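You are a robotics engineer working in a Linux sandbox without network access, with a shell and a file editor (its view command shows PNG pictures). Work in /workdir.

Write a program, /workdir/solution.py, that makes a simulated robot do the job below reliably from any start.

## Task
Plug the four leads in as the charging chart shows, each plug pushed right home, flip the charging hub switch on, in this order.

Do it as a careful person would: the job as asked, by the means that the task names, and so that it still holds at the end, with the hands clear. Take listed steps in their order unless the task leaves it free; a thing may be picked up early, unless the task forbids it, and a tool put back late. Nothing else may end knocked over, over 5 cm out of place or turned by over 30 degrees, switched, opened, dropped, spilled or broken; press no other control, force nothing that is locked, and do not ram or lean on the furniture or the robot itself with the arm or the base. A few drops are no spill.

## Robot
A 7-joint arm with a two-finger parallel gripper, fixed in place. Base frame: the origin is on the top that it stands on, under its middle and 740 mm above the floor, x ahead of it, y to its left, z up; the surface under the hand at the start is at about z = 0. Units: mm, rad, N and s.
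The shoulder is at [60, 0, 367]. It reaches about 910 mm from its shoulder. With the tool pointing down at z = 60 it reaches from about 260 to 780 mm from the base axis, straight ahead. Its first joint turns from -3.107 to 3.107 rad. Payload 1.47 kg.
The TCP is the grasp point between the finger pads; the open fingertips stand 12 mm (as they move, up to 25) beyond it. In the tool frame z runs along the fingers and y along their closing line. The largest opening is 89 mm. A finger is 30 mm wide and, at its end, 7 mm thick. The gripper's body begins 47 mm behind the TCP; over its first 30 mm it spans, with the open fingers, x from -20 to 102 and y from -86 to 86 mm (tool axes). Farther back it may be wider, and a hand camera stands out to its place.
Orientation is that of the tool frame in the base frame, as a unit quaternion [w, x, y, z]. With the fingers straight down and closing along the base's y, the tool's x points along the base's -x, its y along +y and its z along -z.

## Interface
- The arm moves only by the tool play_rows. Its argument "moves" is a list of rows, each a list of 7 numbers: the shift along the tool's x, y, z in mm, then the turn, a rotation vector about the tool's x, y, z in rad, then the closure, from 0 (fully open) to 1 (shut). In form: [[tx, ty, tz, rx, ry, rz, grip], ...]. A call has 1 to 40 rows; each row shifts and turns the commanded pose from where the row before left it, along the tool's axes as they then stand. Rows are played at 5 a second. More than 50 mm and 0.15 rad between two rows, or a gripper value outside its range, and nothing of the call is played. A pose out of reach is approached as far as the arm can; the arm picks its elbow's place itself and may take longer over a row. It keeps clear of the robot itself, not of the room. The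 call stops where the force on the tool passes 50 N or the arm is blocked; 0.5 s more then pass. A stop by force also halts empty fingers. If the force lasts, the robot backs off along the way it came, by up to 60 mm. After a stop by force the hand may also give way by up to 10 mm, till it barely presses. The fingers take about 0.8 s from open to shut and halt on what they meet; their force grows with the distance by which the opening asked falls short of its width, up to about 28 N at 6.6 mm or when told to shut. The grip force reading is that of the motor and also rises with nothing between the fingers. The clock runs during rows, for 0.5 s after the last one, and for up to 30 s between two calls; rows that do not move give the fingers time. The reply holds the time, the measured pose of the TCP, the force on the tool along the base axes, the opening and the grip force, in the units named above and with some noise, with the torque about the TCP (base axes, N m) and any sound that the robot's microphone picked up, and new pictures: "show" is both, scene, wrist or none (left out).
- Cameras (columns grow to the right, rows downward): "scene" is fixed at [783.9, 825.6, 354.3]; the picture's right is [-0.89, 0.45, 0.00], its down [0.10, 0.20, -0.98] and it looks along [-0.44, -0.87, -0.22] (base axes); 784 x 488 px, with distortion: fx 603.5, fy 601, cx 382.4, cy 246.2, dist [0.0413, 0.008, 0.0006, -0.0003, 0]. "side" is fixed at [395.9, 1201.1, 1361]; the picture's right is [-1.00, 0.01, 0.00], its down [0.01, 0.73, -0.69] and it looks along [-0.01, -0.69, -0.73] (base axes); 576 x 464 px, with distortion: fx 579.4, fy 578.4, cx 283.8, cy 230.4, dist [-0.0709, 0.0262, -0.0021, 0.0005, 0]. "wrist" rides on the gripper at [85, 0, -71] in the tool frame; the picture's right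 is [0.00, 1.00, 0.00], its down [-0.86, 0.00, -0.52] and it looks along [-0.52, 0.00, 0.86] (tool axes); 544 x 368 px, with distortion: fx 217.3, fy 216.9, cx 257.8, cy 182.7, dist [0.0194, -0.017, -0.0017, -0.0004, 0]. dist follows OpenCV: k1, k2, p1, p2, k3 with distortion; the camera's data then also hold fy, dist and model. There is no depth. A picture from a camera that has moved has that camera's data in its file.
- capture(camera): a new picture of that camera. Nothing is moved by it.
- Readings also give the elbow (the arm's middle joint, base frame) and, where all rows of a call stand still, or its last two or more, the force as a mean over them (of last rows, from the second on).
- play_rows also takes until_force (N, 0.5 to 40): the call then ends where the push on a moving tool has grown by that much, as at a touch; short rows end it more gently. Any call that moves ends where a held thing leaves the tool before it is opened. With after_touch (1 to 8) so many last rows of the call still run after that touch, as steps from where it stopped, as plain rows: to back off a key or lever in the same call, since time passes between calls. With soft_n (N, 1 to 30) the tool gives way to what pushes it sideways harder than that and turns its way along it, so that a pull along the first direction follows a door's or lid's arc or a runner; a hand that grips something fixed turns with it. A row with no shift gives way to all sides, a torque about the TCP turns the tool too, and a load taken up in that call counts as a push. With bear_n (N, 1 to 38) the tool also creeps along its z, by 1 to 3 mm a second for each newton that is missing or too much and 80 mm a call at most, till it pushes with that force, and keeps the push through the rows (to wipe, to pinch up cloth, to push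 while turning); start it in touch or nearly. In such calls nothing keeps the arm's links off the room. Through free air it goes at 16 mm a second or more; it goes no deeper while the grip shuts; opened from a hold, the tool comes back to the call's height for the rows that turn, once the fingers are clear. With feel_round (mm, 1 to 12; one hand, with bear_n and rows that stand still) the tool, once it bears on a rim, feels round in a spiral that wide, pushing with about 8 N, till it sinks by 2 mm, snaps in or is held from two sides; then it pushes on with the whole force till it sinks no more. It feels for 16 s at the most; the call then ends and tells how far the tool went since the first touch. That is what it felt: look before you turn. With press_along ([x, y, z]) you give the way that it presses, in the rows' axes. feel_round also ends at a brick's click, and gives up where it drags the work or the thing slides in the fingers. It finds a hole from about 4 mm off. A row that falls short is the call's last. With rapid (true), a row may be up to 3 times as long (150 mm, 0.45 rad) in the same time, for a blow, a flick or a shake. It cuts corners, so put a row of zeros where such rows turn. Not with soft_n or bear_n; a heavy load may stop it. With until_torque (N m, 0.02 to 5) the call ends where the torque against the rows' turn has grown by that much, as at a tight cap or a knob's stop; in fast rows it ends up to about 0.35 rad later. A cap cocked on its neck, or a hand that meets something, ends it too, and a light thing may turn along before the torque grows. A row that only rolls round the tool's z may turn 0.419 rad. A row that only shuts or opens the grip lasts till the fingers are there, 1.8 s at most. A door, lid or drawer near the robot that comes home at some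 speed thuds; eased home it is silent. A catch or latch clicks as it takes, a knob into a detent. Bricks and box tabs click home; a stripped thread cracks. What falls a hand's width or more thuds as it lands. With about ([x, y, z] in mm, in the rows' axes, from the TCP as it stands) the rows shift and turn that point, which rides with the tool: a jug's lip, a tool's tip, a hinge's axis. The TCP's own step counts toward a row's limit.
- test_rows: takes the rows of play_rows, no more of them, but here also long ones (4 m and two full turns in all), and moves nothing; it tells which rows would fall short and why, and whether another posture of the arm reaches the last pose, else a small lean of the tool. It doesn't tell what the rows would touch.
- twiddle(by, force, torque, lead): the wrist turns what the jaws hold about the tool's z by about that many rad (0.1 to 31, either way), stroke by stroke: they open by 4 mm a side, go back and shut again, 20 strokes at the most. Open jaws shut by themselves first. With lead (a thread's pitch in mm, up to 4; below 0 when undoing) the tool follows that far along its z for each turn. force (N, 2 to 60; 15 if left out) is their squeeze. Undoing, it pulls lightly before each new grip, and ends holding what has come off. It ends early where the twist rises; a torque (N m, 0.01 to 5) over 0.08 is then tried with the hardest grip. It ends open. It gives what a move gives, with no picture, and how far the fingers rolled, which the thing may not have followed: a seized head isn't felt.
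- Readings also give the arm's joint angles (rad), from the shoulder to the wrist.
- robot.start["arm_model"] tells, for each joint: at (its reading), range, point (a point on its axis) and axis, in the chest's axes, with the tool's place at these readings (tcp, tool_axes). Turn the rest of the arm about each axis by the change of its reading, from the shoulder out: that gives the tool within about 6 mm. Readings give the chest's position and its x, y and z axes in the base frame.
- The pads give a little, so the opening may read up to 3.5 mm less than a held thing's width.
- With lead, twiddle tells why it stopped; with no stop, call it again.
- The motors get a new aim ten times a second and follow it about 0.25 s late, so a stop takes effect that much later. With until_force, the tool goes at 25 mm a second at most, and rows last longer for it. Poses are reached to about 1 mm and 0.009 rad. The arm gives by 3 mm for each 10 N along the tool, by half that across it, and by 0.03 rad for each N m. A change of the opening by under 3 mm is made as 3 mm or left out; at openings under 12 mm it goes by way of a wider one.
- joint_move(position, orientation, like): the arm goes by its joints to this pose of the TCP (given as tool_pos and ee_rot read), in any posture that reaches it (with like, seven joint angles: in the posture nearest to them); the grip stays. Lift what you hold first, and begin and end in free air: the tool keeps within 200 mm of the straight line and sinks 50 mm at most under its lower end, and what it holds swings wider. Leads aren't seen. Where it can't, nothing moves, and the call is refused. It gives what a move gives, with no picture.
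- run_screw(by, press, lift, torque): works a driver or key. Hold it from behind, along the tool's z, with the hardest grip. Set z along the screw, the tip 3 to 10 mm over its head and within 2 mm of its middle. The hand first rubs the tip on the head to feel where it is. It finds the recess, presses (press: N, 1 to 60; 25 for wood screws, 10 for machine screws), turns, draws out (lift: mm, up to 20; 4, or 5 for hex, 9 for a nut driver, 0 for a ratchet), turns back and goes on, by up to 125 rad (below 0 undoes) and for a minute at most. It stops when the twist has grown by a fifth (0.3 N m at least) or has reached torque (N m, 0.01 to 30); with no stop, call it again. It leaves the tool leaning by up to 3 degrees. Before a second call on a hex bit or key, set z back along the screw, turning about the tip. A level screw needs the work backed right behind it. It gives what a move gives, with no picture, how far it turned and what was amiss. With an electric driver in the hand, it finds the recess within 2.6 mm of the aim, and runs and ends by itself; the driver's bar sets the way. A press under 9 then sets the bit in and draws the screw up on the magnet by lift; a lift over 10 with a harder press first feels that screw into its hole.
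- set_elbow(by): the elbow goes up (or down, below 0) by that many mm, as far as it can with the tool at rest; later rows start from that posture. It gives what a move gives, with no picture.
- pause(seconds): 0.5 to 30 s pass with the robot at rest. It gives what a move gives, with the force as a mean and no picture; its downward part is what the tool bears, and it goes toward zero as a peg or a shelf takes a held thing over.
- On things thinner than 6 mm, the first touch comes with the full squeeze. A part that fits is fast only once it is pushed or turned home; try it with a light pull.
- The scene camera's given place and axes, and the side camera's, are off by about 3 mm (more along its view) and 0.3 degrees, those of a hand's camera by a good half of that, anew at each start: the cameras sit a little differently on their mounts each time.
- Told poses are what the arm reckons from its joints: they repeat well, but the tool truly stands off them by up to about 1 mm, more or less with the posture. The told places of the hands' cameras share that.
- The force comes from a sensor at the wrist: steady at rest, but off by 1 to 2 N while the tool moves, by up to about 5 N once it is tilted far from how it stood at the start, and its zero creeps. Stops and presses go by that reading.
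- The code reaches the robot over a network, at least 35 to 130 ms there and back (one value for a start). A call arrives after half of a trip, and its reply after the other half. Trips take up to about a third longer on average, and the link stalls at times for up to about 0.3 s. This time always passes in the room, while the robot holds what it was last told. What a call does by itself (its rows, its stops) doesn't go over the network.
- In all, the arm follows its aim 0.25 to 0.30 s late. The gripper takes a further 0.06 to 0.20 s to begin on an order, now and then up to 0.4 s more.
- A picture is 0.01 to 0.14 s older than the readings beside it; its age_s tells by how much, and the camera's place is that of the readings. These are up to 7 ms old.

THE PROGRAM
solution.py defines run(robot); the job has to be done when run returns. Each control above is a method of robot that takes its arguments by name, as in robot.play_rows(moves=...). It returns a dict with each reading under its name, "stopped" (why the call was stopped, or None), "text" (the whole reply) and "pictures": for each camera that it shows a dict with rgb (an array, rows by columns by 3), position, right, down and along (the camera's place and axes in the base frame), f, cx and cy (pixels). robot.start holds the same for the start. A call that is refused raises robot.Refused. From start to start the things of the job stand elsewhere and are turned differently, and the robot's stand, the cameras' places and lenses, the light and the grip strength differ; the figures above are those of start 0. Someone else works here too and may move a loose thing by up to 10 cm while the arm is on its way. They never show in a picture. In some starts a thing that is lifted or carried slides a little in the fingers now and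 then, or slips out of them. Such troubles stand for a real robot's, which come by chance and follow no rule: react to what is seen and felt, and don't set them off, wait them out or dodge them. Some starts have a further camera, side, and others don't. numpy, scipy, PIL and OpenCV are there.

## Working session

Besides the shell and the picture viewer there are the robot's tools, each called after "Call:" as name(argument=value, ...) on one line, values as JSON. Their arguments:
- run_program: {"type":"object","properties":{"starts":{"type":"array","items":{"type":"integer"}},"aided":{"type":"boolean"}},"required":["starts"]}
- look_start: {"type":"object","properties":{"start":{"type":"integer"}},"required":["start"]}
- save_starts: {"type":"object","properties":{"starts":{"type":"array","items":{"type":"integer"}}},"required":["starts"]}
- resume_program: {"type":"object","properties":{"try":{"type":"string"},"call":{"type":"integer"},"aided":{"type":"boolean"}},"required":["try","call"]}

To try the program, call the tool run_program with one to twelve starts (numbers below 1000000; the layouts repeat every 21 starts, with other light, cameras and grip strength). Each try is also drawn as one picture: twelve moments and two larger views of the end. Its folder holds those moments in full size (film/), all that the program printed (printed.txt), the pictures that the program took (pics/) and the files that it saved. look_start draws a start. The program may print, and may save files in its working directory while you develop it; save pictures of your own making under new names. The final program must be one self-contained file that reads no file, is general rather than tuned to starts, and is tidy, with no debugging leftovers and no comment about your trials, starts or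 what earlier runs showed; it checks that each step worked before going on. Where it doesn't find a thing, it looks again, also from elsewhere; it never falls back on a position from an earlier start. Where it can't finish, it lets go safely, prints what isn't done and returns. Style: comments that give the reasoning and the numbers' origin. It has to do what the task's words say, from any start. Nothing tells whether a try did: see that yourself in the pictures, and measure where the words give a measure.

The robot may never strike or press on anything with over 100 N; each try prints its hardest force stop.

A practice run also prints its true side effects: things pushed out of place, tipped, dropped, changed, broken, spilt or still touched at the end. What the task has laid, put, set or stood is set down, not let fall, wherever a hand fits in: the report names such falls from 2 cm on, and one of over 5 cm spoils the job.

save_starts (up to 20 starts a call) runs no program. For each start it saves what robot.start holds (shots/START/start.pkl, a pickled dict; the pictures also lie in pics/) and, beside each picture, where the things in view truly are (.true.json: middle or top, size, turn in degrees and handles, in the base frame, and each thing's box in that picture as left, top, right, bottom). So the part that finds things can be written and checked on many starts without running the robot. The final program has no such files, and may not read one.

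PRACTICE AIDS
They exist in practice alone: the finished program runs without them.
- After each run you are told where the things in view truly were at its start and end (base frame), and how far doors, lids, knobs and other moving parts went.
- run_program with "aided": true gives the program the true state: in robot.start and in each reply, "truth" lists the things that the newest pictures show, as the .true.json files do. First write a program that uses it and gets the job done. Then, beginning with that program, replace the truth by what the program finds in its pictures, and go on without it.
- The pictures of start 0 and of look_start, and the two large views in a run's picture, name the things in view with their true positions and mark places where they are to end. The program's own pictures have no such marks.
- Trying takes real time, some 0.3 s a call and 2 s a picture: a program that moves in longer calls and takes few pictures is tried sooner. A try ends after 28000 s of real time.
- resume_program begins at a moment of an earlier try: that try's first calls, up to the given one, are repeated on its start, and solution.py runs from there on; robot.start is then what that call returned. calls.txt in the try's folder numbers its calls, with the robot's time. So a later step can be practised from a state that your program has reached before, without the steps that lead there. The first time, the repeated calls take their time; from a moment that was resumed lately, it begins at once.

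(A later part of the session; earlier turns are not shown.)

Call:
run_program(starts=[377,440,545,566,587,608,629,650], aided=true)

```text
start 377: the program ran to its end; ended at 613 s after 522 calls; force stops 0; side effects: none; picture: runs/062_start377/film.png
truly, at the start (base frame, mm): teal lead middle [550.0, 387.0, 2.0]; teal wide plug middle [506.0, 265.0, 5.0], turned 170.0 degrees; teal round plug middle [549.0, 257.0, 6.0], turned 170.0 degrees; orange lead middle [191.0, 167.0, 3.0]; orange wide plug middle [261.0, 276.0, 5.0], turned -42.0 degrees; orange narrow plug middle [292.0, 246.0, 5.0], turned -46.0 degrees; purple lead middle [420.0, 406.0, 2.0]; purple wide plug middle [322.0, 321.0, 5.0], turned 141.0 degrees; purple round plug middle [356.0, 293.0, 6.0], turned 141.0 degrees; red lead middle [255.0, 136.0, 3.0]; red wide plug middle [380.0, 178.0, 5.0], turned -75.0 degrees; red narrow plug middle [382.0, 134.0, 5.0], turned -82.0 degrees; charging hub switch middle [487.0, 65.0, 56.0], turned to -0.0 degrees (shut 0.0, open 20.0)
truly, at the end (base frame, mm): teal lead middle [543.0, 343.0, 14.0]; teal wide plug middle [499.0, 165.0, 30.0], turned -135.0 degrees; teal round plug middle [722.0, 388.0, 30.0], turned -134.0 degrees; orange lead middle [599.0, 316.0, 12.0]; orange wide plug middle [528.0, 194.0, 30.0], turned -135.0 degrees; orange narrow plug middle [643.0, 311.0, 31.0], turned -135.0 degrees; purple lead middle [320.0, 134.0, 15.0]; purple wide plug middle [442.0, 108.0, 30.0], turned -133.0 degrees; purple round plug middle [327.0, -8.0, 30.0], turned -136.0 degrees; red lead middle [295.0, 98.0, 13.0]; red wide plug middle [471.0, 137.0, 30.0], turned -135.0 degrees; red narrow plug middle [248.0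, -84.0, 30.0], turned -138.0 degrees; charging hub switch middle [486.0, 65.0, 56.0], turned to 20.0 degrees (shut 0.0, open 20.0); charging chart middle [660.0, -23.0, 133.0], turned -135.0 degrees
truly, parts that move: charging hub switch turns from 0 (shut) to 20 (open) degrees: -0 at the start, -0 to 20 on the way, 20 at the end
True [] 1

start 440: the program ran to its end; ended at 610 s after 506 calls; force stops 0; side effects: none; picture: runs/062_start440/film.png
truly, at the start (base frame, mm): teal lead middle [550.0, 387.0, 2.0]; teal wide plug middle [506.0, 265.0, 5.0], turned 170.0 degrees; teal round plug middle [549.0, 257.0, 6.0], turned 170.0 degrees; orange lead middle [191.0, 167.0, 3.0]; orange wide plug middle [261.0, 276.0, 5.0], turned -42.0 degrees; orange narrow plug middle [292.0, 246.0, 5.0], turned -46.0 degrees; purple lead middle [420.0, 406.0, 2.0]; purple wide plug middle [322.0, 321.0, 5.0], turned 141.0 degrees; purple round plug middle [356.0, 293.0, 6.0], turned 141.0 degrees; red lead middle [255.0, 136.0, 3.0]; red wide plug middle [380.0, 178.0, 5.0], turned -75.0 degrees; red narrow plug middle [382.0, 134.0, 5.0], turned -82.0 degrees; charging hub switch middle [487.0, 65.0, 56.0], turned to -0.0 degrees (shut 0.0, open 20.0)
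truly, at the end (base frame, mm): teal lead middle [544.0, 344.0, 13.0]; teal wide plug middle [500.0, 165.0, 30.0], turned -136.0 degrees; teal round plug middle [722.0, 388.0, 30.0], turned -134.0 degrees; orange lead middle [598.0, 316.0, 12.0]; orange wide plug middle [528.0, 194.0, 30.0], turned -135.0 degrees; orange narrow plug middle [643.0, 311.0, 31.0], turned -134.0 degrees; purple lead middle [315.0, 133.0, 16.0]; purple wide plug middle [443.0, 109.0, 30.0], turned -135.0 degrees; purple round plug middle [327.0, -8.0, 30.0], turned -137.0 degrees; red lead middle [296.0, 98.0, 14.0]; red wide plug middle [471.0, 137.0, 30.0], turned -135.0 degrees; red narrow plug middle [248.0, -85.0, 30.0], turned -136.0 degrees; charging hub switch middle [486.0, 65.0, 56.0], turned to 20.0 degrees (shut 0.0, open 20.0); charging chart middle [660.0, -23.0, 133.0], turned -135.0 degrees
truly, parts that move: charging hub switch turns from 0 (shut) to 20 (open) degrees: -0 at the start, -0 to 20 on the way, 20 at the end
True [] 1

start 545: the program ran to its end; ended at 630 s after 505 calls; force stops 0; side effects: none; picture: runs/062_start545/film.png
truly, at the start (base frame, mm): teal lead middle [550.0, 387.0, 2.0]; teal wide plug middle [506.0, 265.0, 5.0], turned 170.0 degrees; teal round plug middle [549.0, 257.0, 6.0], turned 170.0 degrees; orange lead middle [191.0, 167.0, 3.0]; orange wide plug middle [261.0, 276.0, 5.0], turned -42.0 degrees; orange narrow plug middle [292.0, 246.0, 5.0], turned -46.0 degrees; purple lead middle [420.0, 406.0, 2.0]; purple wide plug middle [322.0, 321.0, 5.0], turned 141.0 degrees; purple round plug middle [356.0, 293.0, 6.0], turned 141.0 degrees; red lead middle [255.0, 136.0, 3.0]; red wide plug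 middle [380.0, 178.0, 5.0], turned -75.0 degrees; red narrow plug middle [382.0, 134.0, 5.0], turned -82.0 degrees; charging hub switch middle [487.0, 65.0, 56.0], turned to -0.0 degrees (shut 0.0, open 20.0)
truly, at the end (base frame, mm): teal lead middle [543.0, 344.0, 14.0]; teal wide plug middle [500.0, 166.0, 30.0], turned -136.0 degrees; teal round plug middle [722.0, 388.0, 30.0], turned -133.0 degrees; orange lead middle [600.0, 316.0, 16.0]; orange wide plug middle [528.0, 194.0, 30.0], turned -135.0 degrees; orange narrow plug middle [643.0, 311.0, 30.0], turned -135.0 degrees; purple lead middle [329.0, 138.0, 15.0]; purple wide plug middle [443.0, 109.0, 30.0], turned -134.0 degrees; purple round plug middle [327.0, -8.0, 30.0], turned -136.0 degrees; red lead middle [293.0, 96.0, 12.0]; red wide plug middle [471.0, 137.0, 30.0], turned -135.0 degrees; red narrow plug middle [248.0, -84.0, 30.0], turned -138.0 degrees; charging hub switch middle [486.0, 65.0, 56.0], turned to 20.0 degrees (shut 0.0, open 20.0); charging chart middle [660.0, -23.0, 133.0], turned -135.0 degrees
truly, parts that move: charging hub switch turns from 0 (shut) to 20 (open) degrees: -0 at the start, -0 to 20 on the way, 20 at the end
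True [] 1

start 566: the program ran to its end; ended at 655 s after 492 calls; force stops 0; side effects: none; picture: runs/062_start566/film.png
truly, at the start (base frame, mm): teal lead middle [550.0, 387.0, 2.0]; teal wide plug middle [506.0, 265.0, 5.0], turned 170.0 degrees; teal round plug middle [549.0, 257.0, 6.0], turned 170.0 degrees; orange lead middle [191.0, 167.0, 3.0]; orange wide plug middle [261.0, 276.0, 5.0], turned -42.0 degrees; orange narrow plug middle [292.0, 246.0, 5.0], turned -46.0 degrees; purple lead middle [420.0, 406.0, 2.0]; purple wide plug middle [322.0, 321.0, 5.0], turned 141.0 degrees; purple round plug middle [356.0, 293.0, 6.0], turned 141.0 degrees; red lead middle [255.0, 136.0, 3.0]; red wide plug middle [380.0, 178.0, 5.0], turned -75.0 degrees; red narrow plug middle [382.0, 134.0, 5.0], turned -82.0 degrees; charging hub switch middle [487.0, 65.0, 56.0], turned to -0.0 degrees (shut 0.0, open 20.0)
truly, at the end (base frame, mm): teal lead middle [544.0, 344.0, 14.0]; teal wide plug middle [500.0, 165.0, 30.0], turned -135.0 degrees; teal round plug middle [722.0, 388.0, 30.0], turned -134.0 degrees; orange lead middle [598.0, 316.0, 13.0]; orange wide plug middle [528.0, 194.0, 30.0], turned -135.0 degrees; orange narrow plug middle [644.0, 312.0, 31.0], turned -137.0 degrees; purple lead middle [337.0, 142.0, 18.0]; purple wide plug middle [443.0, 109.0, 30.0], turned -136.0 degrees; purple round plug middle [327.0, -8.0, 30.0], turned -135.0 degrees; red lead middle [292.0, 95.0, 12.0]; red wide plug middle [471.0, 137.0, 30.0], turned -135.0 degrees; red narrow plug middle [248.0, -85.0, 30.0], turned -136.0 degrees; charging hub switch middle [486.0, 65.0, 56.0], turned to 20.0 degrees (shut 0.0, open 20.0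); charging chart middle [660.0, -23.0, 133.0], turned -135.0 degrees
truly, parts that move: charging hub switch turns from 0 (shut) to 20 (open) degrees: -0 at the start, -0 to 20 on the way, 20 at the end
True [] 1

start 587: the program ran to its end; ended at 668 s after 524 calls; force stops 0; side effects: none; picture: runs/062_start587/film.png
truly, at the start (base frame, mm): teal lead middle [550.0, 387.0, 2.0]; teal wide plug middle [506.0, 265.0, 5.0], turned 170.0 degrees; teal round plug middle [549.0, 257.0, 6.0], turned 170.0 degrees; orange lead middle [191.0, 167.0, 3.0]; orange wide plug middle [261.0, 276.0, 5.0], turned -42.0 degrees; orange narrow plug middle [292.0, 246.0, 5.0], turned -46.0 degrees; purple lead middle [420.0, 406.0, 2.0]; purple wide plug middle [322.0, 321.0, 5.0], turned 141.0 degrees; purple round plug middle [356.0, 293.0, 6.0], turned 141.0 degrees; red lead middle [255.0, 136.0, 3.0]; red wide plug middle [380.0, 178.0, 5.0], turned -75.0 degrees; red narrow plug middle [382.0, 134.0, 5.0], turned -82.0 degrees; charging hub switch middle [487.0, 65.0, 56.0], turned to -0.0 degrees (shut 0.0, open 20.0); charging chart middle [660.0, -23.0, 133.0], turned -135.0 degrees
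truly, at the end (base frame, mm): teal lead middle [544.0, 344.0, 13.0]; teal wide plug middle [500.0, 166.0, 30.0], turned -136.0 degrees; teal round plug middle [722.0, 388.0, 30.0], turned -135.0 degrees; orange lead middle [523.0, 332.0, 15.0]; orange wide plug middle [528.0, 194.0, 30.0], turned -136.0 degrees; orange narrow plug middle [644.0, 312.0, 30.0], turned -137.0 degrees; purple lead middle [309.0, 129.0, 15.0]; purple wide plug middle [443.0, 109.0, 30.0], turned -134.0 degrees; purple round plug middle [327.0, -8.0, 30.0], turned -135.0 degrees; red lead middle [292.0, 96.0, 13.0]; red wide plug middle [471.0, 137.0, 30.0], turned -134.0 degrees; red narrow plug middle [248.0, -84.0, 30.0], turned -138.0 degrees; charging hub switch middle [486.0, 65.0, 56.0], turned to 20.0 degrees (shut 0.0, open 20.0); charging chart middle [660.0, -23.0, 133.0], turned -135.0 degrees
truly, parts that move: charging hub switch turns from 0 (shut) to 20 (open) degrees: -0 at the start, -0 to 20 on the way, 20 at the end
True [] 1

start 608: the program ran to its end; ended at 584 s after 453 calls; force stops 0; side effects: none; picture: runs/062_start608/film.png
truly, at the start (base frame, mm): teal lead middle [550.0, 387.0, 2.0]; teal wide plug middle [506.0, 265.0, 5.0], turned 170.0 degrees; teal round plug middle [549.0, 257.0, 6.0], turned 170.0 degrees; orange lead middle [191.0, 167.0, 3.0]; orange wide plug middle [261.0, 276.0, 5.0], turned -42.0 degrees; orange narrow plug middle [292.0, 246.0, 5.0], turned -46.0 degrees; purple lead middle [420.0, 406.0, 2.0]; purple wide plug middle [322.0, 321.0, 5.0], turned 141.0 degrees; purple round plug middle [356.0, 293.0, 6.0], turned 141.0 degrees; red lead middle [255.0, 136.0, 3.0]; red wide plug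 middle [380.0, 178.0, 5.0], turned -75.0 degrees; red narrow plug middle [382.0, 134.0, 5.0], turned -82.0 degrees; charging hub switch middle [487.0, 65.0, 56.0], turned to -0.0 degrees (shut 0.0, open 20.0); charging chart middle [660.0, -23.0, 133.0], turned -135.0 degrees
truly, at the end (base frame, mm): teal lead middle [543.0, 344.0, 13.0]; teal wide plug middle [500.0, 165.0, 30.0], turned -135.0 degrees; teal round plug middle [722.0, 388.0, 30.0], turned -134.0 degrees; orange lead middle [597.0, 316.0, 14.0]; orange wide plug middle [528.0, 193.0, 30.0], turned -135.0 degrees; orange narrow plug middle [643.0, 311.0, 31.0], turned -135.0 degrees; purple lead middle [356.0, 149.0, 17.0]; purple wide plug middle [443.0, 109.0, 30.0], turned -135.0 degrees; purple round plug middle [327.0, -7.0, 30.0], turned -139.0 degrees; red lead middle [294.0, 97.0, 12.0]; red wide plug middle [471.0, 137.0, 30.0], turned -135.0 degrees; red narrow plug middle [248.0, -84.0, 30.0], turned -138.0 degrees; charging hub switch middle [486.0, 65.0, 56.0], turned to 20.0 degrees (shut 0.0, open 20.0); charging chart middle [660.0, -23.0, 133.0], turned -135.0 degrees
truly, parts that move: charging hub switch turns from 0 (shut) to 20 (open) degrees: -0 at the start, -0 to 20 on the way, 20 at the end
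True [] 1

start 629: the program ran to its end; ended at 670 s after 521 calls; force stops 0; side effects: none; picture: runs/062_start629/film.png
truly, at the start (base frame, mm): teal lead middle [550.0, 387.0, 2.0]; teal wide plug middle [506.0, 265.0, 5.0], turned 170.0 degrees; teal round plug middle [549.0, 257.0, 6.0], turned 170.0 degrees; orange lead middle [191.0, 167.0, 3.0]; orange wide plug middle [261.0, 276.0, 5.0], turned -42.0 degrees; orange narrow plug middle [292.0, 246.0, 5.0], turned -46.0 degrees; purple lead middle [420.0, 406.0, 2.0]; purple wide plug middle [322.0, 321.0, 5.0], turned 141.0 degrees; purple round plug middle [356.0, 293.0, 6.0], turned 141.0 degrees; red lead middle [255.0, 136.0, 3.0]; red wide plug middle [380.0, 178.0, 5.0], turned -75.0 degrees; red narrow plug middle [382.0, 134.0, 5.0], turned -82.0 degrees; charging hub switch middle [487.0, 65.0, 56.0], turned to -0.0 degrees (shut 0.0, open 20.0)
truly, at the end (base frame, mm): teal lead middle [544.0, 346.0, 13.0]; teal wide plug middle [500.0, 167.0, 29.0], turned -138.0 degrees; teal round plug middle [722.0, 388.0, 30.0], turned -134.0 degrees; orange lead middle [598.0, 316.0, 13.0]; orange wide plug middle [528.0, 194.0, 30.0], turned -135.0 degrees; orange narrow plug middle [643.0, 311.0, 31.0], turned -135.0 degrees; purple lead middle [337.0, 142.0, 19.0]; purple wide plug middle [443.0, 109.0, 30.0], turned -136.0 degrees; purple round plug middle [327.0, -8.0, 30.0], turned -136.0 degrees; red lead middle [294.0, 98.0, 12.0]; red wide plug middle [471.0, 137.0, 30.0], turned -135.0 degrees; red narrow plug middle [248.0, -83.0, 30.0], turned -140.0 degrees; charging hub switch middle [486.0, 65.0, 56.0], turned to 20.0 degrees (shut 0.0, open 20.0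); charging chart middle [660.0, -23.0, 133.0], turned -135.0 degrees
truly, parts that move: charging hub switch turns from 0 (shut) to 20 (open) degrees: -0 at the start, -0 to 20 on the way, 20 at the end
True [] 2

start 650: the program ran to its end; ended at 600 s after 471 calls; force stops 0; side effects: none; picture: runs/062_start650/film.png
truly, at the start (base frame, mm): teal lead middle [550.0, 387.0, 2.0]; teal wide plug middle [506.0, 265.0, 5.0], turned 170.0 degrees; teal round plug middle [549.0, 257.0, 6.0], turned 170.0 degrees; orange lead middle [191.0, 167.0, 3.0]; orange wide plug middle [261.0, 276.0, 5.0], turned -42.0 degrees; orange narrow plug middle [292.0, 246.0, 5.0], turned -46.0 degrees; purple lead middle [420.0, 406.0, 2.0]; purple wide plug middle [322.0, 321.0, 5.0], turned 141.0 degrees; purple round plug middle [356.0, 293.0, 6.0], turned 141.0 degrees; red lead middle [255.0, 135.0, 3.0]; red wide plug middle [380.0, 178.0, 5.0], turned -75.0 degrees; red narrow plug middle [382.0, 134.0, 5.0], turned -82.0 degrees; charging hub switch middle [487.0, 65.0, 56.0], turned to -0.0 degrees (shut 0.0, open 20.0)
truly, at the end (base frame, mm): teal lead middle [543.0, 345.0, 14.0]; teal wide plug middle [500.0, 166.0, 30.0], turned -136.0 degrees; teal round plug middle [722.0, 388.0, 30.0], turned -134.0 degrees; orange lead middle [599.0, 316.0, 16.0]; orange wide plug middle [528.0, 194.0, 30.0], turned -135.0 degrees; orange narrow plug middle [643.0, 311.0, 31.0], turned -134.0 degrees; purple lead middle [339.0, 142.0, 16.0]; purple wide plug middle [443.0, 109.0, 30.0], turned -135.0 degrees; purple round plug middle [327.0, -8.0, 30.0], turned -136.0 degrees; red lead middle [293.0, 96.0, 12.0]; red wide plug middle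 [471.0, 137.0, 30.0], turned -135.0 degrees; red narrow plug middle [248.0, -84.0, 30.0], turned -137.0 degrees; charging hub switch middle [486.0, 65.0, 56.0], turned to 20.0 degrees (shut 0.0, open 20.0); charging chart middle [660.0, -23.0, 133.0], turned -135.0 degrees
truly, parts that move: charging hub switch turns from 0 (shut) to 20 (open) degrees: -0 at the start, -0 to 20 on the way, 20 at the end
True [] 1
```

```bash
cd /workdir; sh build.sh; python3 unused.py; awk 'length>124{print FILENAME": "FNR": "length}' solution.py; grep -n -i -E "#.*\b(start|starts|trial|try|tries|practice|layout|earlier|debug)\b|open\(|print\(|self\.log|truth" solution.py; cp solution.py solution_063.py; rm -rf src_063; cp -r src src_063; diff solution_060.py solution.py; cat src/e_sight.py | sed -n 1,110p
```

```text
attrs set()
globals set()
undefined set()
1980:        print(f"Stopped: {trouble}.")
1985:        print("Not done: " + ", ".join(missing + ["the hub's switch"]) + ".")
1386c1386
<         ahead = plane_grid(np.r_[plug.at(plug.shape.tip)[:2], self.table + 8], -heading(plug.yaw),
---
>         ahead = plane_grid(np.r_[plug.at(plug.shape.tip)[:2], self.table], -heading(plug.yaw),
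1387a1388,1390
>         # Such a lead lies right on the plug, or hangs over it from a socket and so shows farther ahead.
>         covered = max((view.sample(view.leads, over) * plug.beside(view, over)).sum()
>                       for over in (ahead + 8 * UP, ahead + SOCKET_HEIGHT * UP))
1389c1392
<         if (view.sample(view.leads, ahead) * plug.beside(view, ahead)).sum() > 20 and self.clearance([away]) > 3:
---
>         if covered > 20 and self.clearance([away]) > 3:
1664c1667,1669
<                 self.push(limit + 2, plays[1], lambda push: depth() > held.shape.tip + 3)
---
>                 self.push(limit + 2, plays[1], stuck)
>                 if not entered():       # it had only stuck on the rim
>                     continue


# ---------------------------------------------------------------- the camera's place

def camera_shift(view, arm):
    """How far the hand camera sits off its told place (tool frame), from the open fingers' outline; None if unclear."""
    inner, tip = arm.gap / 2, finger_reach(arm.gap)
    edges = []      # points on the outline, each with the edge's direction
    for side in (-1, 1):
        edges += [([FINGER_HALF, side * (inner + y), tip], [0, 1, 0]) for y in (2.5, 3.5, 4.5)]
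        edges += [([x, side * inner, tip], [1, 0, 0]) for x in np.linspace(-10, 10, 9)]
        edges += [([-FINGER_HALF, side * inner, tip - z], [0, 0, 1]) for z in np.linspace(5, 28, 9)]
    points, ways = (np.array(part, float) for part in zip(*edges))

    def shown(points):
        return view.pixel(points @ arm.axes.T + arm.place)

    at = shown(points)
    along = shown(points + ways) - at
    normals = np.c_[along[:, 1], -along[:, 0]] / np.linalg.norm(along, axis=1)[:, None]
    pads = shown(np.sign(points) * [0, inner + 3, 0] - [0, 0, 2])
    normals *= np.sign(((at - pads) * normals).sum(1))[:, None]
    steps = np.arange(-24, 24.01, 0.25)
    grey = ndimage.gaussian_filter(view.rgb.mean(2), 0.6)
    profiles = ndimage.map_coordinates(grey, [at[:, k, None] + normals[:, k, None] * steps for k in (1, 0)], mode="nearest")
    slopes = np.gradient(profiles, 0.25, axis=1)

    # First the whole outline is placed, to half a mm, since edges in the room may lie nearer than the fingers' own.
    # The fingers are black: only a rise from darker than the table counts.
    darkness = np.log(np.clip(profiles, 20, 0.8 * table_colour(view).mean()))
    rises = np.clip(ndimage.gaussian_filter1d(darkness, 4, axis=1, order=1), 0, None) ** 0.5
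    pixels_per_mm = np.array([((shown(points - way) - at) * normals).sum(1) for way in np.eye(3)])
    trials = 0.5 * np.array(list(itertools.product(range(-14, 15), range(-12, 13), range(-16, 25))))
    places = np.clip(np.searchsorted(steps, trials @ pixels_per_mm), 12, len(steps) - 13)
    best = rises[np.arange(len(at)), places].sum(1).argmax()

    window = places[best][:, None] + np.arange(-8, 9)
    near = window[:, :1] + np.take_along_axis(slopes, window, 1).argmax(1)[:, None] + np.arange(-4, 5)
    weights = np.take_along_axis(slopes, near, 1)
    sharp = weights.max(1) > 12
    weights = np.clip(weights - 0.5 * weights.max(1, keepdims=True), 1e-6, None)
    found = at + normals * ((weights * steps[near]).sum(1) / weights.sum(1))[:, None]
    fit = least_squares(lambda shift: ((shown(points - shift) - found) * normals).sum(1) * sharp, trials[best],
                        loss="soft_l1", f_scale=0.2)
    if np.mean(sharp & (np.abs(fit.fun) < 1)) < 0.55:      # a right fit has 0.6 or more of its points within a pixel
        return None
    return fit.x - [-0.3, 0.0, 1.5]     # less what this measure reads for a camera in its told place


# ---------------------------------------------------------------- hub, docks and chart in pictures

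HUB_HALF, HUB_DEPTH, HUB_TOP = 93.0, 64.0, 50.0
PORTS_AT = np.array([60.0, 20.0, -20.0, -60.0])     # ports 1 to 4, to the left of the face's middle
SOCKET_HEIGHT = 29.8                                # of ports and docks' sockets alike
SWITCH_AT = np.array([-60.0, -46.0, 59.0])          # the rocker's top, in the station's axes


def table_colour(view):
    """The table fills most of the picture's upper half whenever the hand looks down at it."""
    return np.median(view.rgb[:view.rgb.shape[0] // 2].reshape(-1, 3), 0)


def spot_hub(view):
    """The station's rough pose from the hub: a dark box with a red rocker near one end. None if not seen."""
    white = table_colour(view)
    tint = chroma(cv2.GaussianBlur(view.rgb, (0, 0), 0.7), white)
    red = (np.abs(np.angle(tint)) < 0.25) & (np.abs(tint) > 0.45) & (view.free > 0)
    dark = np.maximum(np.clip((0.55 - (view.rgb / white).max(2)) / 0.15, 0, 1), red)[::2, ::2]
    corners = np.array(list(itertools.product((-HUB_HALF, HUB_HALF), (-HUB_DEPTH, 0), (0, HUB_TOP))))
    pixels = np.argwhere(view.free[::2, ::2] > 0)
    dark, pixels = dark[tuple(pixels.T)], 2.0 * pixels[:, ::-1]

    def depth(v, chosen):
        station = Station(np.r_[v[:2], 0], v[2])
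        return inside(view.pixel(corners @ station.axes + station.origin), pixels[chosen])

    def contrast(v, chosen):
        deep = depth(v, chosen)
        within, around = dark[chosen][deep > 0], dark[chosen][(deep < 0) & (deep > -8)]
        return within.mean() - around.mean() if min(len(within), len(around)) > 60 else 0.0

    best, found = 0.5, None
    count, labels = cv2.connectedComponents(cv2.morphologyEx(red.astype(np.uint8), cv2.MORPH_OPEN, np.ones((4, 4))))
    for pixel in ndimage.center_of_mass(red, labels, range(1, count)):
        rocker = view.on_plane(pixel[::-1], SWITCH_AT[2] * UP, UP)
        near = np.linalg.norm(view.on_plane(pixels, 25 * UP, UP) - rocker, axis=1) < 240
        guesses = [np.r_[(rocker - SWITCH_AT @ Station(rocker, yaw).axes)[:2], yaw] for yaw in np.arange(48) * np.pi / 24]
        guess = max(guesses, key=lambda v: contrast(v, near))
        near = np.abs(depth(guess, np.s_[:])) < 14
        if contrast(guess, near) < 0.3:
            continue
        v = least_squares(lambda v: 0.5 + 0.5 * np.tanh(depth(v, near) / 2) - dark[near], guess, x_scale=[1, 1, 0.01]).x
        if contrast(v, np.s_[:]) > best and np.linalg.norm(v[:2] - guess[:2]) < 20:
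            best, found = contrast(v, np.s_[:]), Station(np.r_[v[:2], 0], v[2])
    return found


def face_picture(view, station, middle, half_width, half_height, cell=0.25):
    """A patch of the row's face as one who stands before it sees it: grey values, where they count, their places."""
    grid = plane_grid(middle, -station.left, -UP, np.arange(-half_width, half_width + cell / 2, cell),
                      np.arange(-half_height, half_height + cell / 2, cell))
    return view.sample(view.rgb.max(2), grid), view.sample(view.free * (view.leads < 0.7), grid), grid


def socket_response(grey, clear, shape, cell=0.25):
    """How much each place of a face picture looks like a socket: a dark hole, in a bright rim or wall."""
    x, y = np.abs(np.meshgrid(np.arange(-10, 10 + cell / 2, cell), np.arange(-7, 7 + cell / 2, cell)))
    if shape is WIDE:       # the rim of a port measures 14.2 by 6.8
        depth = np.minimum(6.7 - x, 3.0 - y)
        parts = np.abs(depth) < 0.55, (np.abs(depth) > 1.2) & (depth > -2.4)
```

Call:
run_program(starts=[336,337,338,339,340,341,342,343,344,345,346,347])

```text
start 336: the program ran to its end; ended at 555 s after 452 calls; force stops 0; side effects: none; picture: runs/063_start336/film.png
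truly, at the start (base frame, mm): teal lead middle [567.0, 221.0, 2.0]; teal wide plug middle [497.0, 111.0, 5.0], turned 157.0 degrees; teal round plug middle [538.0, 94.0, 6.0], turned 157.0 degrees; orange lead middle [209.0, 119.0, 2.0]; orange wide plug middle [327.0, 176.0, 5.0], turned -74.0 degrees; orange narrow plug middle [338.0, 133.0, 5.0], turned -74.0 degrees; purple lead middle [492.0, 293.0, 2.0]; purple wide plug middle [369.0, 250.0, 5.0], turned 119.0 degrees; purple round plug middle [390.0, 211.0, 6.0], turned 119.0 degrees; red lead middle [267.0, -65.0, 2.0]; red wide plug middle [384.0, -8.0, 5.0], turned -74.0 degrees; red narrow plug middle [395.0, -51.0, 5.0], turned -74.0 degrees; charging hub switch middle [522.0, -41.0, 56.0], turned to -0.0 degrees (shut 0.0, open 20.0); charging chart middle [687.0, -150.0, 133.0], turned -136.0 degrees; brush head box middle [320.0, -546.0, 55.0], turned -147.0 degrees
truly, at the end (base frame, mm): teal lead middle [583.0, 241.0, 12.0]; teal wide plug middle [535.0, 59.0, 30.0], turned -135.0 degrees; teal round plug middle [757.0, 281.0, 30.0], turned -133.0 degrees; orange lead middle [544.0, 222.0, 14.0]; orange wide plug middle [563.0, 88.0, 30.0], turned -135.0 degrees; orange narrow plug middle [679.0, 205.0, 30.0], turned -134.0 degrees; purple lead middle [344.0, 22.0, 15.0]; purple wide plug middle [478.0, 3.0, 30.0], turned -135.0 degrees; purple round plug middle [362.0, -114.0, 30.0], turned -135.0 degrees; red lead middle [328.0, -13.0, 12.0]; red wide plug middle [507.0, 31.0, 30.0], turned -135.0 degrees; red narrow plug middle [283.0, -190.0, 29.0], turned -136.0 degrees; charging hub switch middle [522.0, -41.0, 56.0], turned to 20.0 degrees (shut 0.0, open 20.0); charging chart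 middle [687.0, -150.0, 133.0], turned -136.0 degrees
truly, parts that move: charging hub switch turns from 0 (shut) to 20 (open) degrees: -0 at the start, -0 to 20 on the way, 20 at the end

start 337: the program ran to its end; ended at 722 s after 518 calls; force stops 0; side effects: none; picture: runs/063_start337/film.png
truly, at the start (base frame, mm): teal lead middle [715.0, 208.0, 2.0]; teal wide plug middle [594.0, 178.0, 5.0], turned 102.0 degrees; teal round plug middle [603.0, 135.0, 6.0], turned 102.0 degrees; orange lead middle [298.0, 31.0, 2.0]; orange wide plug middle [375.0, 136.0, 5.0], turned -46.0 degrees; orange narrow plug middle [405.0, 103.0, 5.0], turned -46.0 degrees; purple lead middle [618.0, 318.0, 2.0]; purple wide plug middle [520.0, 232.0, 5.0], turned 141.0 degrees; purple round plug middle [553.0, 204.0, 6.0], turned 141.0 degrees; red lead middle [384.0, -110.0, 2.0]; red wide plug middle [455.0, -1.0, 5.0], turned -43.0 degrees; red narrow plug middle [486.0, -32.0, 5.0], turned -43.0 degrees; charging hub switch middle [557.0, -76.0, 56.0], turned to -0.0 degrees (shut 0.0, open 20.0)
truly, at the end (base frame, mm): teal lead middle [614.0, 202.0, 13.0]; teal wide plug middle [570.0, 25.0, 30.0], turned -137.0 degrees; teal round plug middle [793.0, 246.0, 30.0], turned -134.0 degrees; orange lead middle [631.0, 174.0, 10.0]; orange wide plug middle [599.0, 52.0, 30.0], turned -135.0 degrees; orange narrow plug middle [714.0, 170.0, 30.0], turned -135.0 degrees; purple lead middle [379.0, -15.0, 14.0]; purple wide plug middle [514.0, -33.0, 30.0], turned -135.0 degrees; purple round plug middle [397.0, -149.0, 29.0], turned -135.0 degrees; red lead middle [362.0, -50.0, 13.0]; red wide plug middle [542.0, -4.0, 30.0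], turned -135.0 degrees; red narrow plug middle [318.0, -226.0, 30.0], turned -135.0 degrees; charging hub switch middle [557.0, -76.0, 56.0], turned to 20.0 degrees (shut 0.0, open 20.0); charging chart middle [725.0, -148.0, 133.0], turned -135.0 degrees
truly, parts that move: charging hub switch turns from 0 (shut) to 20 (open) degrees: -0 at the start, -0 to 20 on the way, 20 at the end

start 338: the program ran to its end; ended at 645 s after 495 calls; force stops 0; side effects: none; picture: runs/063_start338/film.png
truly, at the start (base frame, mm): teal lead middle [664.0, 332.0, 2.0]; teal wide plug middle [594.0, 222.0, 5.0], turned 157.0 degrees; teal round plug middle [635.0, 205.0, 6.0], turned 157.0 degrees; orange lead middle [231.0, 27.0, 2.0]; orange wide plug middle [309.0, 131.0, 5.0], turned -47.0 degrees; orange narrow plug middle [338.0, 99.0, 5.0], turned -47.0 degrees; purple lead middle [574.0, 361.0, 2.0]; purple wide plug middle [461.0, 295.0, 5.0], turned 130.0 degrees; purple round plug middle [489.0, 261.0, 6.0], turned 130.0 degrees; red lead middle [361.0, -53.0, 2.0]; red wide plug middle [415.0, 66.0, 5.0], turned -34.0 degrees; red narrow plug middle [451.0, 40.0, 5.0], turned -34.0 degrees; charging hub switch middle [557.0, -6.0, 56.0], turned to -0.0 degrees (shut 0.0, open 20.0); brush head box middle [355.0, -510.0, 55.0], turned -147.0 degrees
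truly, at the end (base frame, mm): teal lead middle [614.0, 273.0, 14.0]; teal wide plug middle [570.0, 95.0, 30.0], turned -135.0 degrees; teal round plug middle [793.0, 317.0, 30.0], turned -134.0 degrees; orange lead middle [573.0, 266.0, 23.0]; orange wide plug middle [599.0, 123.0, 30.0], turned -135.0 degrees; orange narrow plug middle [714.0, 241.0, 30.0], turned 44.0 degrees; purple lead middle [379.0, 56.0, 15.0]; purple wide plug middle [514.0, 38.0, 30.0], turned -135.0 degrees; purple round plug middle [397.0, -78.0, 30.0], turned -135.0 degrees; red lead middle [363.0, 22.0, 13.0]; red wide plug middle [542.0, 66.0, 30.0], turned -135.0 degrees; red narrow plug middle [319.0, -155.0, 30.0], turned -136.0 degrees; charging hub switch middle [557.0, -5.0, 56.0], turned to 20.0 degrees (shut 0.0, open 20.0); charging chart middle [779.0, -30.0, 133.0], turned -133.0 degrees
truly, parts that move: charging hub switch turns from 0 (shut) to 20 (open) degrees: -0 at the start, -0 to 20 on the way, 20 at the end

start 339: the program ran to its end; ended at 797 s after 574 calls; force stops 0; side effects: none; picture: runs/063_start339/film.png
truly, at the start (base frame, mm): teal lead middle [566.0, 268.0, 2.0]; teal wide plug middle [477.0, 173.0, 5.0], turned 147.0 degrees; teal round plug middle [514.0, 149.0, 6.0], turned 147.0 degrees; orange lead middle [241.0, -10.0, 2.0]; orange wide plug middle [297.0, 107.0, 5.0], turned -35.0 degrees; orange narrow plug middle [333.0, 80.0, 5.0], turned -35.0 degrees; purple lead middle [430.0, 322.0, 2.0]; purple wide plug middle [339.0, 229.0, 5.0], turned 145.0 degrees; purple round plug middle [375.0, 204.0, 6.0], turned 145.0 degrees; red lead middle [318.0, -137.0, 2.0]; red wide plug middle [369.0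, -23.0, 5.0], turned -22.0 degrees; red narrow plug middle [409.0, -41.0, 5.0], turned -22.0 degrees; charging hub switch middle [522.0, -41.0, 56.0], turned to -0.0 degrees (shut 0.0, open 20.0)
truly, at the end (base frame, mm): teal lead middle [579.0, 238.0, 14.0]; teal wide plug middle [535.0, 60.0, 30.0], turned -136.0 degrees; teal round plug middle [757.0, 283.0, 31.0], turned -135.0 degrees; orange lead middle [543.0, 222.0, 15.0]; orange wide plug middle [563.0, 88.0, 30.0], turned -135.0 degrees; orange narrow plug middle [679.0, 205.0, 30.0], turned -134.0 degrees; purple lead middle [329.0, 17.0, 24.0]; purple wide plug middle [478.0, 2.0, 30.0], turned -134.0 degrees; purple round plug middle [362.0, -114.0, 30.0], turned 45.0 degrees; red lead middle [362.0, -27.0, 12.0]; red wide plug middle [506.0, 32.0, 30.0], turned -136.0 degrees; red narrow plug middle [283.0, -191.0, 30.0], turned -136.0 degrees; charging hub switch middle [522.0, -41.0, 56.0], turned to 20.0 degrees (shut 0.0, open 20.0); charging chart middle [717.0, -86.0, 133.0], turned -134.0 degrees
truly, parts that move: charging hub switch turns from 0 (shut) to 20 (open) degrees: -0 at the start, -0 to 20 on the way, 20 at the end

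start 340: the program ran to its end; ended at 805 s after 602 calls; force stops 0; side effects: none; picture: runs/063_start340/film.png
truly, at the start (base frame, mm): teal lead middle [682.0, 324.0, 2.0]; teal wide plug middle [558.0, 303.0, 5.0], turned 100.0 degrees; teal round plug middle [566.0, 260.0, 6.0], turned 100.0 degrees; orange lead middle [221.0, 166.0, 2.0]; orange wide plug middle [342.0, 213.0, 5.0], turned -79.0 degrees; orange narrow plug middle [350.0, 169.0, 5.0], turned -79.0 degrees; purple lead middle [553.0, 423.0, 2.0]; purple wide plug middle [451.0, 342.0, 5.0], turned 138.0 degrees; purple round plug middle [484.0, 313.0, 6.0], turned 138.0 degrees; red lead middle [307.0, 27.0, 2.0]; red wide plug middle [409.0, 109.0, 5.0], turned -61.0 degrees; red narrow plug middle [429.0, 70.0, 5.0], turned -61.0 degrees; charging hub switch middle [557.0, 65.0, 56.0], turned to -0.0 degrees (shut 0.0, open 20.0); charging chart middle [704.0, -42.0, 133.0], turned -136.0 degrees
truly, at the end (base frame, mm): teal lead middle [614.0, 343.0, 12.0]; teal wide plug middle [570.0, 166.0, 30.0], turned -136.0 degrees; teal round plug middle [793.0, 388.0, 30.0], turned -134.0 degrees; orange lead middle [609.0, 266.0, 12.0]; orange wide plug middle [598.0, 194.0, 31.0], turned -135.0 degrees; orange narrow plug middle [713.0, 311.0, 30.0], turned -132.0 degrees; purple lead middle [381.0, 128.0, 14.0]; purple wide plug middle [513.0, 109.0, 30.0], turned -133.0 degrees; purple round plug middle [397.0, -8.0, 30.0], turned -136.0 degrees; red lead middle [364.0, 94.0, 13.0]; red wide plug middle [542.0, 137.0, 30.0], turned -134.0 degrees; red narrow plug middle [319.0, -84.0, 30.0], turned -137.0 degrees; charging hub switch middle [557.0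, 65.0, 56.0], turned to 20.0 degrees (shut 0.0, open 20.0); charging chart middle [704.0, -42.0, 133.0], turned -136.0 degrees
truly, parts that move: charging hub switch turns from 0 (shut) to 20 (open) degrees: -0 at the start, -0 to 20 on the way, 20 at the end

start 341: the program ran to its end; ended at 494 s after 408 calls; force stops 0; side effects: none; picture: runs/063_start341/film.png
truly, at the start (base frame, mm): teal lead middle [535.0, 504.0, 2.0]; teal wide plug middle [489.0, 385.0, 5.0], turned 165.0 degrees; teal round plug middle [530.0, 372.0, 6.0], turned 169.0 degrees; orange lead middle [335.0, 253.0, 7.0]; orange wide plug middle [449.0, 320.0, 5.0], turned -82.0 degrees; orange narrow plug middle [454.0, 276.0, 5.0], turned -82.0 degrees; purple lead middle [457.0, 523.0, 2.0]; purple wide plug middle [365.0, 429.0, 5.0], turned 135.0 degrees; purple round plug middle [396.0, 410.0, 6.0], turned 148.0 degrees; red lead middle [277.0, 182.0, 2.0]; red wide plug middle [357.0, 285.0, 5.0], turned -47.0 degrees; red narrow plug middle [386.0, 252.0, 5.0], turned -47.0 degrees; charging hub switch middle [487.0, 136.0, 56.0], turned to -0.0 degrees (shut 0.0, open 20.0); charging chart middle [723.0, 130.0, 133.0], turned -136.0 degrees
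truly, at the end (base frame, mm): teal lead middle [543.0, 415.0, 15.0]; teal wide plug middle [500.0, 236.0, 30.0], turned -137.0 degrees; teal round plug middle [722.0, 458.0, 30.0], turned -134.0 degrees; orange lead middle [513.0, 398.0, 17.0]; orange wide plug middle [528.0, 264.0, 30.0], turned -135.0 degrees; orange narrow plug middle [643.0, 382.0, 30.0], turned -134.0 degrees; purple lead middle [291.0, 166.0, 14.0]; purple wide plug middle [443.0, 179.0, 30.0], turned -134.0 degrees; purple round plug middle [326.0, 63.0, 30.0], turned -134.0 degrees; red lead middle [298.0, 166.0, 15.0]; red wide plug middle [471.0, 208.0, 30.0], turned -135.0 degrees; red narrow plug middle [248.0, -14.0, 30.0], turned -137.0 degrees; charging hub switch middle [486.0, 136.0, 56.0], turned to 20.0 degrees (shut 0.0, open 20.0); charging chart middle [723.0, 130.0, 133.0], turned -136.0 degrees
truly, parts that move: charging hub switch turns from 0 (shut) to 20 (open) degrees: -0 at the start, -0 to 20 on the way, 20 at the end

start 342: the program ran to its end; ended at 669 s after 512 calls; force stops 0; side effects: none; picture: runs/063_start342/film.png
truly, at the start (base frame, mm): teal lead middle [753.0, 218.0, 2.0]; teal wide plug middle [646.0, 157.0, 5.0], turned 116.0 degrees; teal round plug middle [665.0, 117.0, 6.0], turned 116.0 degrees; orange lead middle [350.0, 146.0, 2.0]; orange wide plug middle [453.0, 226.0, 5.0], turned -62.0 degrees; orange narrow plug middle [473.0, 186.0, 5.0], turned -62.0 degrees; purple lead middle [586.0, 245.0, 2.0]; purple wide plug middle [513.0, 137.0, 5.0], turned 155.0 degrees; purple round plug middle [552.0, 119.0, 6.0], turned 155.0 degrees; red lead middle [311.0, -79.0, 2.0]; red wide plug middle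 [431.0, -30.0, 5.0], turned -77.0 degrees; red narrow plug middle [440.0, -73.0, 5.0], turned -77.0 degrees; charging hub switch middle [593.0, -41.0, 56.0], turned to -0.0 degrees (shut 0.0, open 20.0)
truly, at the end (base frame, mm): teal lead middle [649.0, 236.0, 12.0]; teal wide plug middle [606.0, 59.0, 30.0], turned -136.0 degrees; teal round plug middle [828.0, 282.0, 30.0], turned -134.0 degrees; orange lead middle [634.0, 219.0, 21.0]; orange wide plug middle [634.0, 88.0, 30.0], turned -135.0 degrees; orange narrow plug middle [749.0, 205.0, 32.0], turned -134.0 degrees; purple lead middle [414.0, 21.0, 14.0]; purple wide plug middle [549.0, 3.0, 30.0], turned -134.0 degrees; purple round plug middle [433.0, -114.0, 30.0], turned -135.0 degrees; red lead middle [399.0, -13.0, 13.0]; red wide plug middle [577.0, 31.0, 30.0], turned -135.0 degrees; red narrow plug middle [354.0, -191.0, 30.0], turned -135.0 degrees; charging hub switch middle [592.0, -41.0, 56.0], turned to 20.0 degrees (shut 0.0, open 20.0); charging chart middle [842.0, -46.0, 133.0], turned -137.0 degrees
truly, parts that move: charging hub switch turns from 0 (shut) to 20 (open) degrees: -0 at the start, -0 to 20 on the way, 20 at the end

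start 343: the program ran to its end; ended at 752 s after 558 calls; force stops 0; side effects: none; picture: runs/063_start343/film.png
truly, at the start (base frame, mm): teal lead middle [753.0, 239.0, 2.0]; teal wide plug middle [643.0, 174.0, 5.0], turned 126.0 degrees; teal round plug middle [669.0, 138.0, 6.0], turned 126.0 degrees; orange lead middle [272.0, 46.0, 2.0]; orange wide plug middle [359.0, 143.0, 5.0], turned -52.0 degrees; orange narrow plug middle [385.0, 107.0, 5.0], turned -52.0 degrees; purple lead middle [620.0, 239.0, 2.0]; purple wide plug middle [493.0, 207.0, 5.0], turned 114.0 degrees; purple round plug middle [511.0, 167.0, 6.0], turned 114.0 degrees; red lead middle [316.0, -93.0, 2.0]; red wide plug middle [428.0, -25.0, 5.0], turned -68.0 degrees; red narrow plug middle [443.0, -66.0, 5.0], turned -68.0 degrees; charging hub switch middle [557.0, -76.0, 56.0], turned to -0.0 degrees (shut 0.0, open 20.0)
truly, at the end (base frame, mm): teal lead middle [613.0, 203.0, 13.0]; teal wide plug middle [570.0, 24.0, 30.0], turned -136.0 degrees; teal round plug middle [793.0, 246.0, 30.0], turned -134.0 degrees; orange lead middle [579.0, 188.0, 15.0]; orange wide plug middle [599.0, 52.0, 30.0], turned -136.0 degrees; orange narrow plug middle [714.0, 170.0, 30.0], turned -134.0 degrees; purple lead middle [380.0, -13.0, 14.0]; purple wide plug middle [514.0, -33.0, 30.0], turned -135.0 degrees; purple round plug middle [397.0, -150.0, 29.0], turned -135.0 degrees; red lead middle [363.0, -51.0, 11.0]; red wide plug middle [542.0, -4.0, 29.0], turned -135.0 degrees; red narrow plug middle [318.0, -227.0, 30.0], turned -135.0 degrees; charging hub switch middle [557.0, -76.0, 56.0], turned to 20.0 degrees (shut 0.0, open 20.0); charging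 chart middle [738.0, -157.0, 133.0], turned -133.0 degrees
truly, parts that move: charging hub switch turns from 0 (shut) to 20 (open) degrees: -0 at the start, -0 to 20 on the way, 20 at the end

start 344: the program ran to its end; ended at 710 s after 529 calls; force stops 0; side effects: none; picture: runs/063_start344/film.png
truly, at the start (base frame, mm): teal lead middle [620.0, 221.0, 2.0]; teal wide plug middle [543.0, 112.0, 5.0], turned 165.0 degrees; teal round plug middle [586.0, 101.0, 6.0], turned 165.0 degrees; orange lead middle [293.0, 28.0, 2.0]; orange wide plug middle [375.0, 129.0, 5.0], turned -49.0 degrees; orange narrow plug middle [403.0, 96.0, 5.0], turned -49.0 degrees; purple lead middle [632.0, 329.0, 2.0]; purple wide plug middle [533.0, 244.0, 5.0], turned 141.0 degrees; purple round plug middle [567.0, 216.0, 6.0], turned 141.0 degrees; red lead middle [371.0, -24.0, 2.0]; red wide plug middle [488.0, 33.0, 5.0], turned -74.0 degrees; red narrow plug middle [499.0, -10.0, 5.0], turned -74.0 degrees; charging hub switch middle [593.0, -41.0, 56.0], turned to -0.0 degrees (shut 0.0, open 20.0)
truly, at the end (base frame, mm): teal lead middle [643.0, 221.0, 12.0]; teal wide plug middle [606.0, 59.0, 30.0], turned -135.0 degrees; teal round plug middle [828.0, 281.0, 30.0], turned -132.0 degrees; orange lead middle [631.0, 226.0, 15.0]; orange wide plug middle [634.0, 88.0, 30.0], turned -136.0 degrees; orange narrow plug middle [749.0, 205.0, 31.0], turned -134.0 degrees; purple lead middle [396.0, 8.0, 30.0]; purple wide plug middle [549.0, 2.0, 30.0], turned -135.0 degrees; purple round plug middle [432.0, -114.0, 30.0], turned 49.0 degrees; red lead middle [398.0, -13.0, 14.0]; red wide plug middle [577.0, 31.0, 30.0],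 turned -134.0 degrees; red narrow plug middle [354.0, -191.0, 30.0], turned -135.0 degrees; charging hub switch middle [592.0, -41.0, 56.0], turned to 20.0 degrees (shut 0.0, open 20.0); charging chart middle [741.0, -147.0, 133.0], turned -132.0 degrees
truly, parts that move: charging hub switch turns from 0 (shut) to 20 (open) degrees: -0 at the start, -0 to 20 on the way, 20 at the end

start 345: the program ran to its end; ended at 600 s after 453 calls; force stops 0; side effects: none; picture: runs/063_start345/film.png
truly, at the start (base frame, mm): teal lead middle [665.0, 323.0, 2.0]; teal wide plug middle [546.0, 270.0, 5.0], turned 124.0 degrees; teal round plug middle [570.0, 234.0, 6.0], turned 124.0 degrees; orange lead middle [214.0, 74.0, 2.0]; orange wide plug middle [284.0, 184.0, 5.0], turned -42.0 degrees; orange narrow plug middle [316.0, 153.0, 5.0], turned -42.0 degrees; purple lead middle [496.0, 326.0, 2.0]; purple wide plug middle [437.0, 210.0, 5.0], turned 163.0 degrees; purple round plug middle [479.0, 197.0, 6.0], turned 163.0 degrees; red lead middle [293.0, -51.0, 2.0]; red wide plug middle [326.0, 73.0, 5.0], turned -20.0 degrees; red narrow plug middle [367.0, 57.0, 5.0], turned -20.0 degrees; charging hub switch middle [522.0, 30.0, 56.0], turned to -0.0 degrees (shut 0.0, open 20.0)
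truly, at the end (base frame, mm): teal lead middle [579.0, 309.0, 14.0]; teal wide plug middle [535.0, 130.0, 30.0], turned -136.0 degrees; teal round plug middle [757.0, 352.0, 30.0], turned -134.0 degrees; orange lead middle [635.0, 281.0, 14.0]; orange wide plug middle [563.0, 158.0, 30.0], turned -135.0 degrees; orange narrow plug middle [679.0, 276.0, 30.0], turned -135.0 degrees; purple lead middle [344.0, 91.0, 14.0]; purple wide plug middle [478.0, 73.0, 30.0], turned -135.0 degrees; purple round plug middle [362.0, -43.0, 30.0], turned -136.0 degrees; red lead middle [378.0, 16.0, 13.0]; red wide plug middle [507.0, 102.0, 30.0], turned -135.0 degrees; red narrow plug middle [283.0, -120.0, 30.0], turned -135.0 degrees; charging hub switch middle [522.0, 30.0, 56.0], turned to 20.0 degrees (shut 0.0, open 20.0); charging chart middle [737.0, -7.0, 133.0], turned -140.0 degrees
truly, parts that move: charging hub switch turns from 0 (shut) to 20 (open) degrees: -0 at the start, -0 to 20 on the way, 20 at the end

start 346: the program ran to its end; ended at 621 s after 447 calls; force stops 0; side effects: none; picture: runs/063_start346/film.png
truly, at the start (base frame, mm): teal lead middle [733.0, 271.0, 2.0]; teal wide plug middle [624.0, 217.0, 5.0], turned 110.0 degrees; teal round plug middle [639.0, 176.0, 6.0], turned 110.0 degrees; orange lead middle [230.0, 139.0, 2.0]; orange wide plug middle [342.0, 206.0, 5.0], turned -69.0 degrees; orange narrow plug middle [356.0, 164.0, 5.0], turned -69.0 degrees; purple lead middle [477.0, 393.0, 2.0]; purple wide plug middle [413.0, 279.0, 5.0], turned 161.0 degrees; purple round plug middle [454.0, 264.0, 6.0], turned 161.0 degrees; red lead middle [390.0, 101.0, 2.0]; red wide plug middle [498.0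, 174.0, 5.0], turned -65.0 degrees; red narrow plug middle [515.0, 134.0, 5.0], turned -65.0 degrees; charging hub switch middle [557.0, -6.0, 56.0], turned to -0.0 degrees (shut 0.0, open 20.0)
truly, at the end (base frame, mm): teal lead middle [621.0, 274.0, 12.0]; teal wide plug middle [570.0, 95.0, 30.0], turned -135.0 degrees; teal round plug middle [793.0, 317.0, 31.0], turned -134.0 degrees; orange lead middle [580.0, 258.0, 15.0]; orange wide plug middle [599.0, 123.0, 30.0], turned -135.0 degrees; orange narrow plug middle [714.0, 241.0, 31.0], turned -135.0 degrees; purple lead middle [379.0, 58.0, 14.0]; purple wide plug middle [514.0, 38.0, 30.0], turned -135.0 degrees; purple round plug middle [397.0, -79.0, 29.0], turned -135.0 degrees; red lead middle [363.0, 22.0, 13.0]; red wide plug middle [542.0, 66.0, 30.0], turned -135.0 degrees; red narrow plug middle [319.0, -155.0, 30.0], turned -136.0 degrees; charging hub switch middle [557.0, -5.0, 56.0], turned to 20.0 degrees (shut 0.0, open 20.0); charging chart middle [739.0, -93.0, 133.0], turned -133.0 degrees
truly, parts that move: charging hub switch turns from 0 (shut) to 20 (open) degrees: -0 at the start, -0 to 20 on the way, 20 at the end

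start 347: the program ran to its end; ended at 617 s after 434 calls; force stops 0; side effects: none; picture: runs/063_start347/film.png
truly, at the start (base frame, mm): teal lead middle [601.0, 337.0, 2.0]; teal wide plug middle [495.0, 262.0, 5.0], turned 135.0 degrees; teal round plug middle [526.0, 230.0, 6.0], turned 135.0 degrees; orange lead middle [439.0, 52.0, 21.0]; orange wide plug middle [458.0, 174.0, 5.0], turned -12.0 degrees; orange narrow plug middle [500.0, 163.0, 5.0], turned -12.0 degrees; purple lead middle [495.0, 306.0, 2.0]; purple wide plug middle [383.0, 249.0, 5.0], turned 117.0 degrees; purple round plug middle [403.0, 210.0, 6.0], turned 117.0 degrees; red lead middle [289.0, 61.0, 2.0]; red wide plug middle [403.0, 123.0, 5.0], turned -71.0 degrees; red narrow plug middle [416.0, 81.0, 5.0], turned -71.0 degrees; charging hub switch middle [487.0, -6.0, 56.0], turned to -0.0 degrees (shut 0.0, open 20.0)
truly, at the end (base frame, mm): teal lead middle [543.0, 273.0, 14.0]; teal wide plug middle [500.0, 95.0, 30.0], turned -135.0 degrees; teal round plug middle [722.0, 317.0, 30.0], turned -135.0 degrees; orange lead middle [597.0, 249.0, 15.0]; orange wide plug middle [528.0, 123.0, 29.0], turned -135.0 degrees; orange narrow plug middle [643.0, 240.0, 30.0], turned -134.0 degrees; purple lead middle [310.0, 60.0, 16.0]; purple wide plug middle [443.0, 38.0, 30.0], turned -135.0 degrees; purple round plug middle [326.0, -79.0, 31.0], turned -135.0 degrees; red lead middle [292.0, 22.0, 14.0]; red wide plug middle [471.0, 66.0, 30.0], turned -135.0 degrees; red narrow plug middle [248.0, -155.0, 30.0], turned -136.0 degrees; charging hub switch middle [486.0, -5.0, 56.0], turned to 20.0 degrees (shut 0.0, open 20.0); charging chart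 middle [628.0, -129.0, 133.0], turned -136.0 degrees
truly, parts that move: charging hub switch turns from 0 (shut) to 20 (open) degrees: -0 at the start, -0 to 20 on the way, 20 at the end
```

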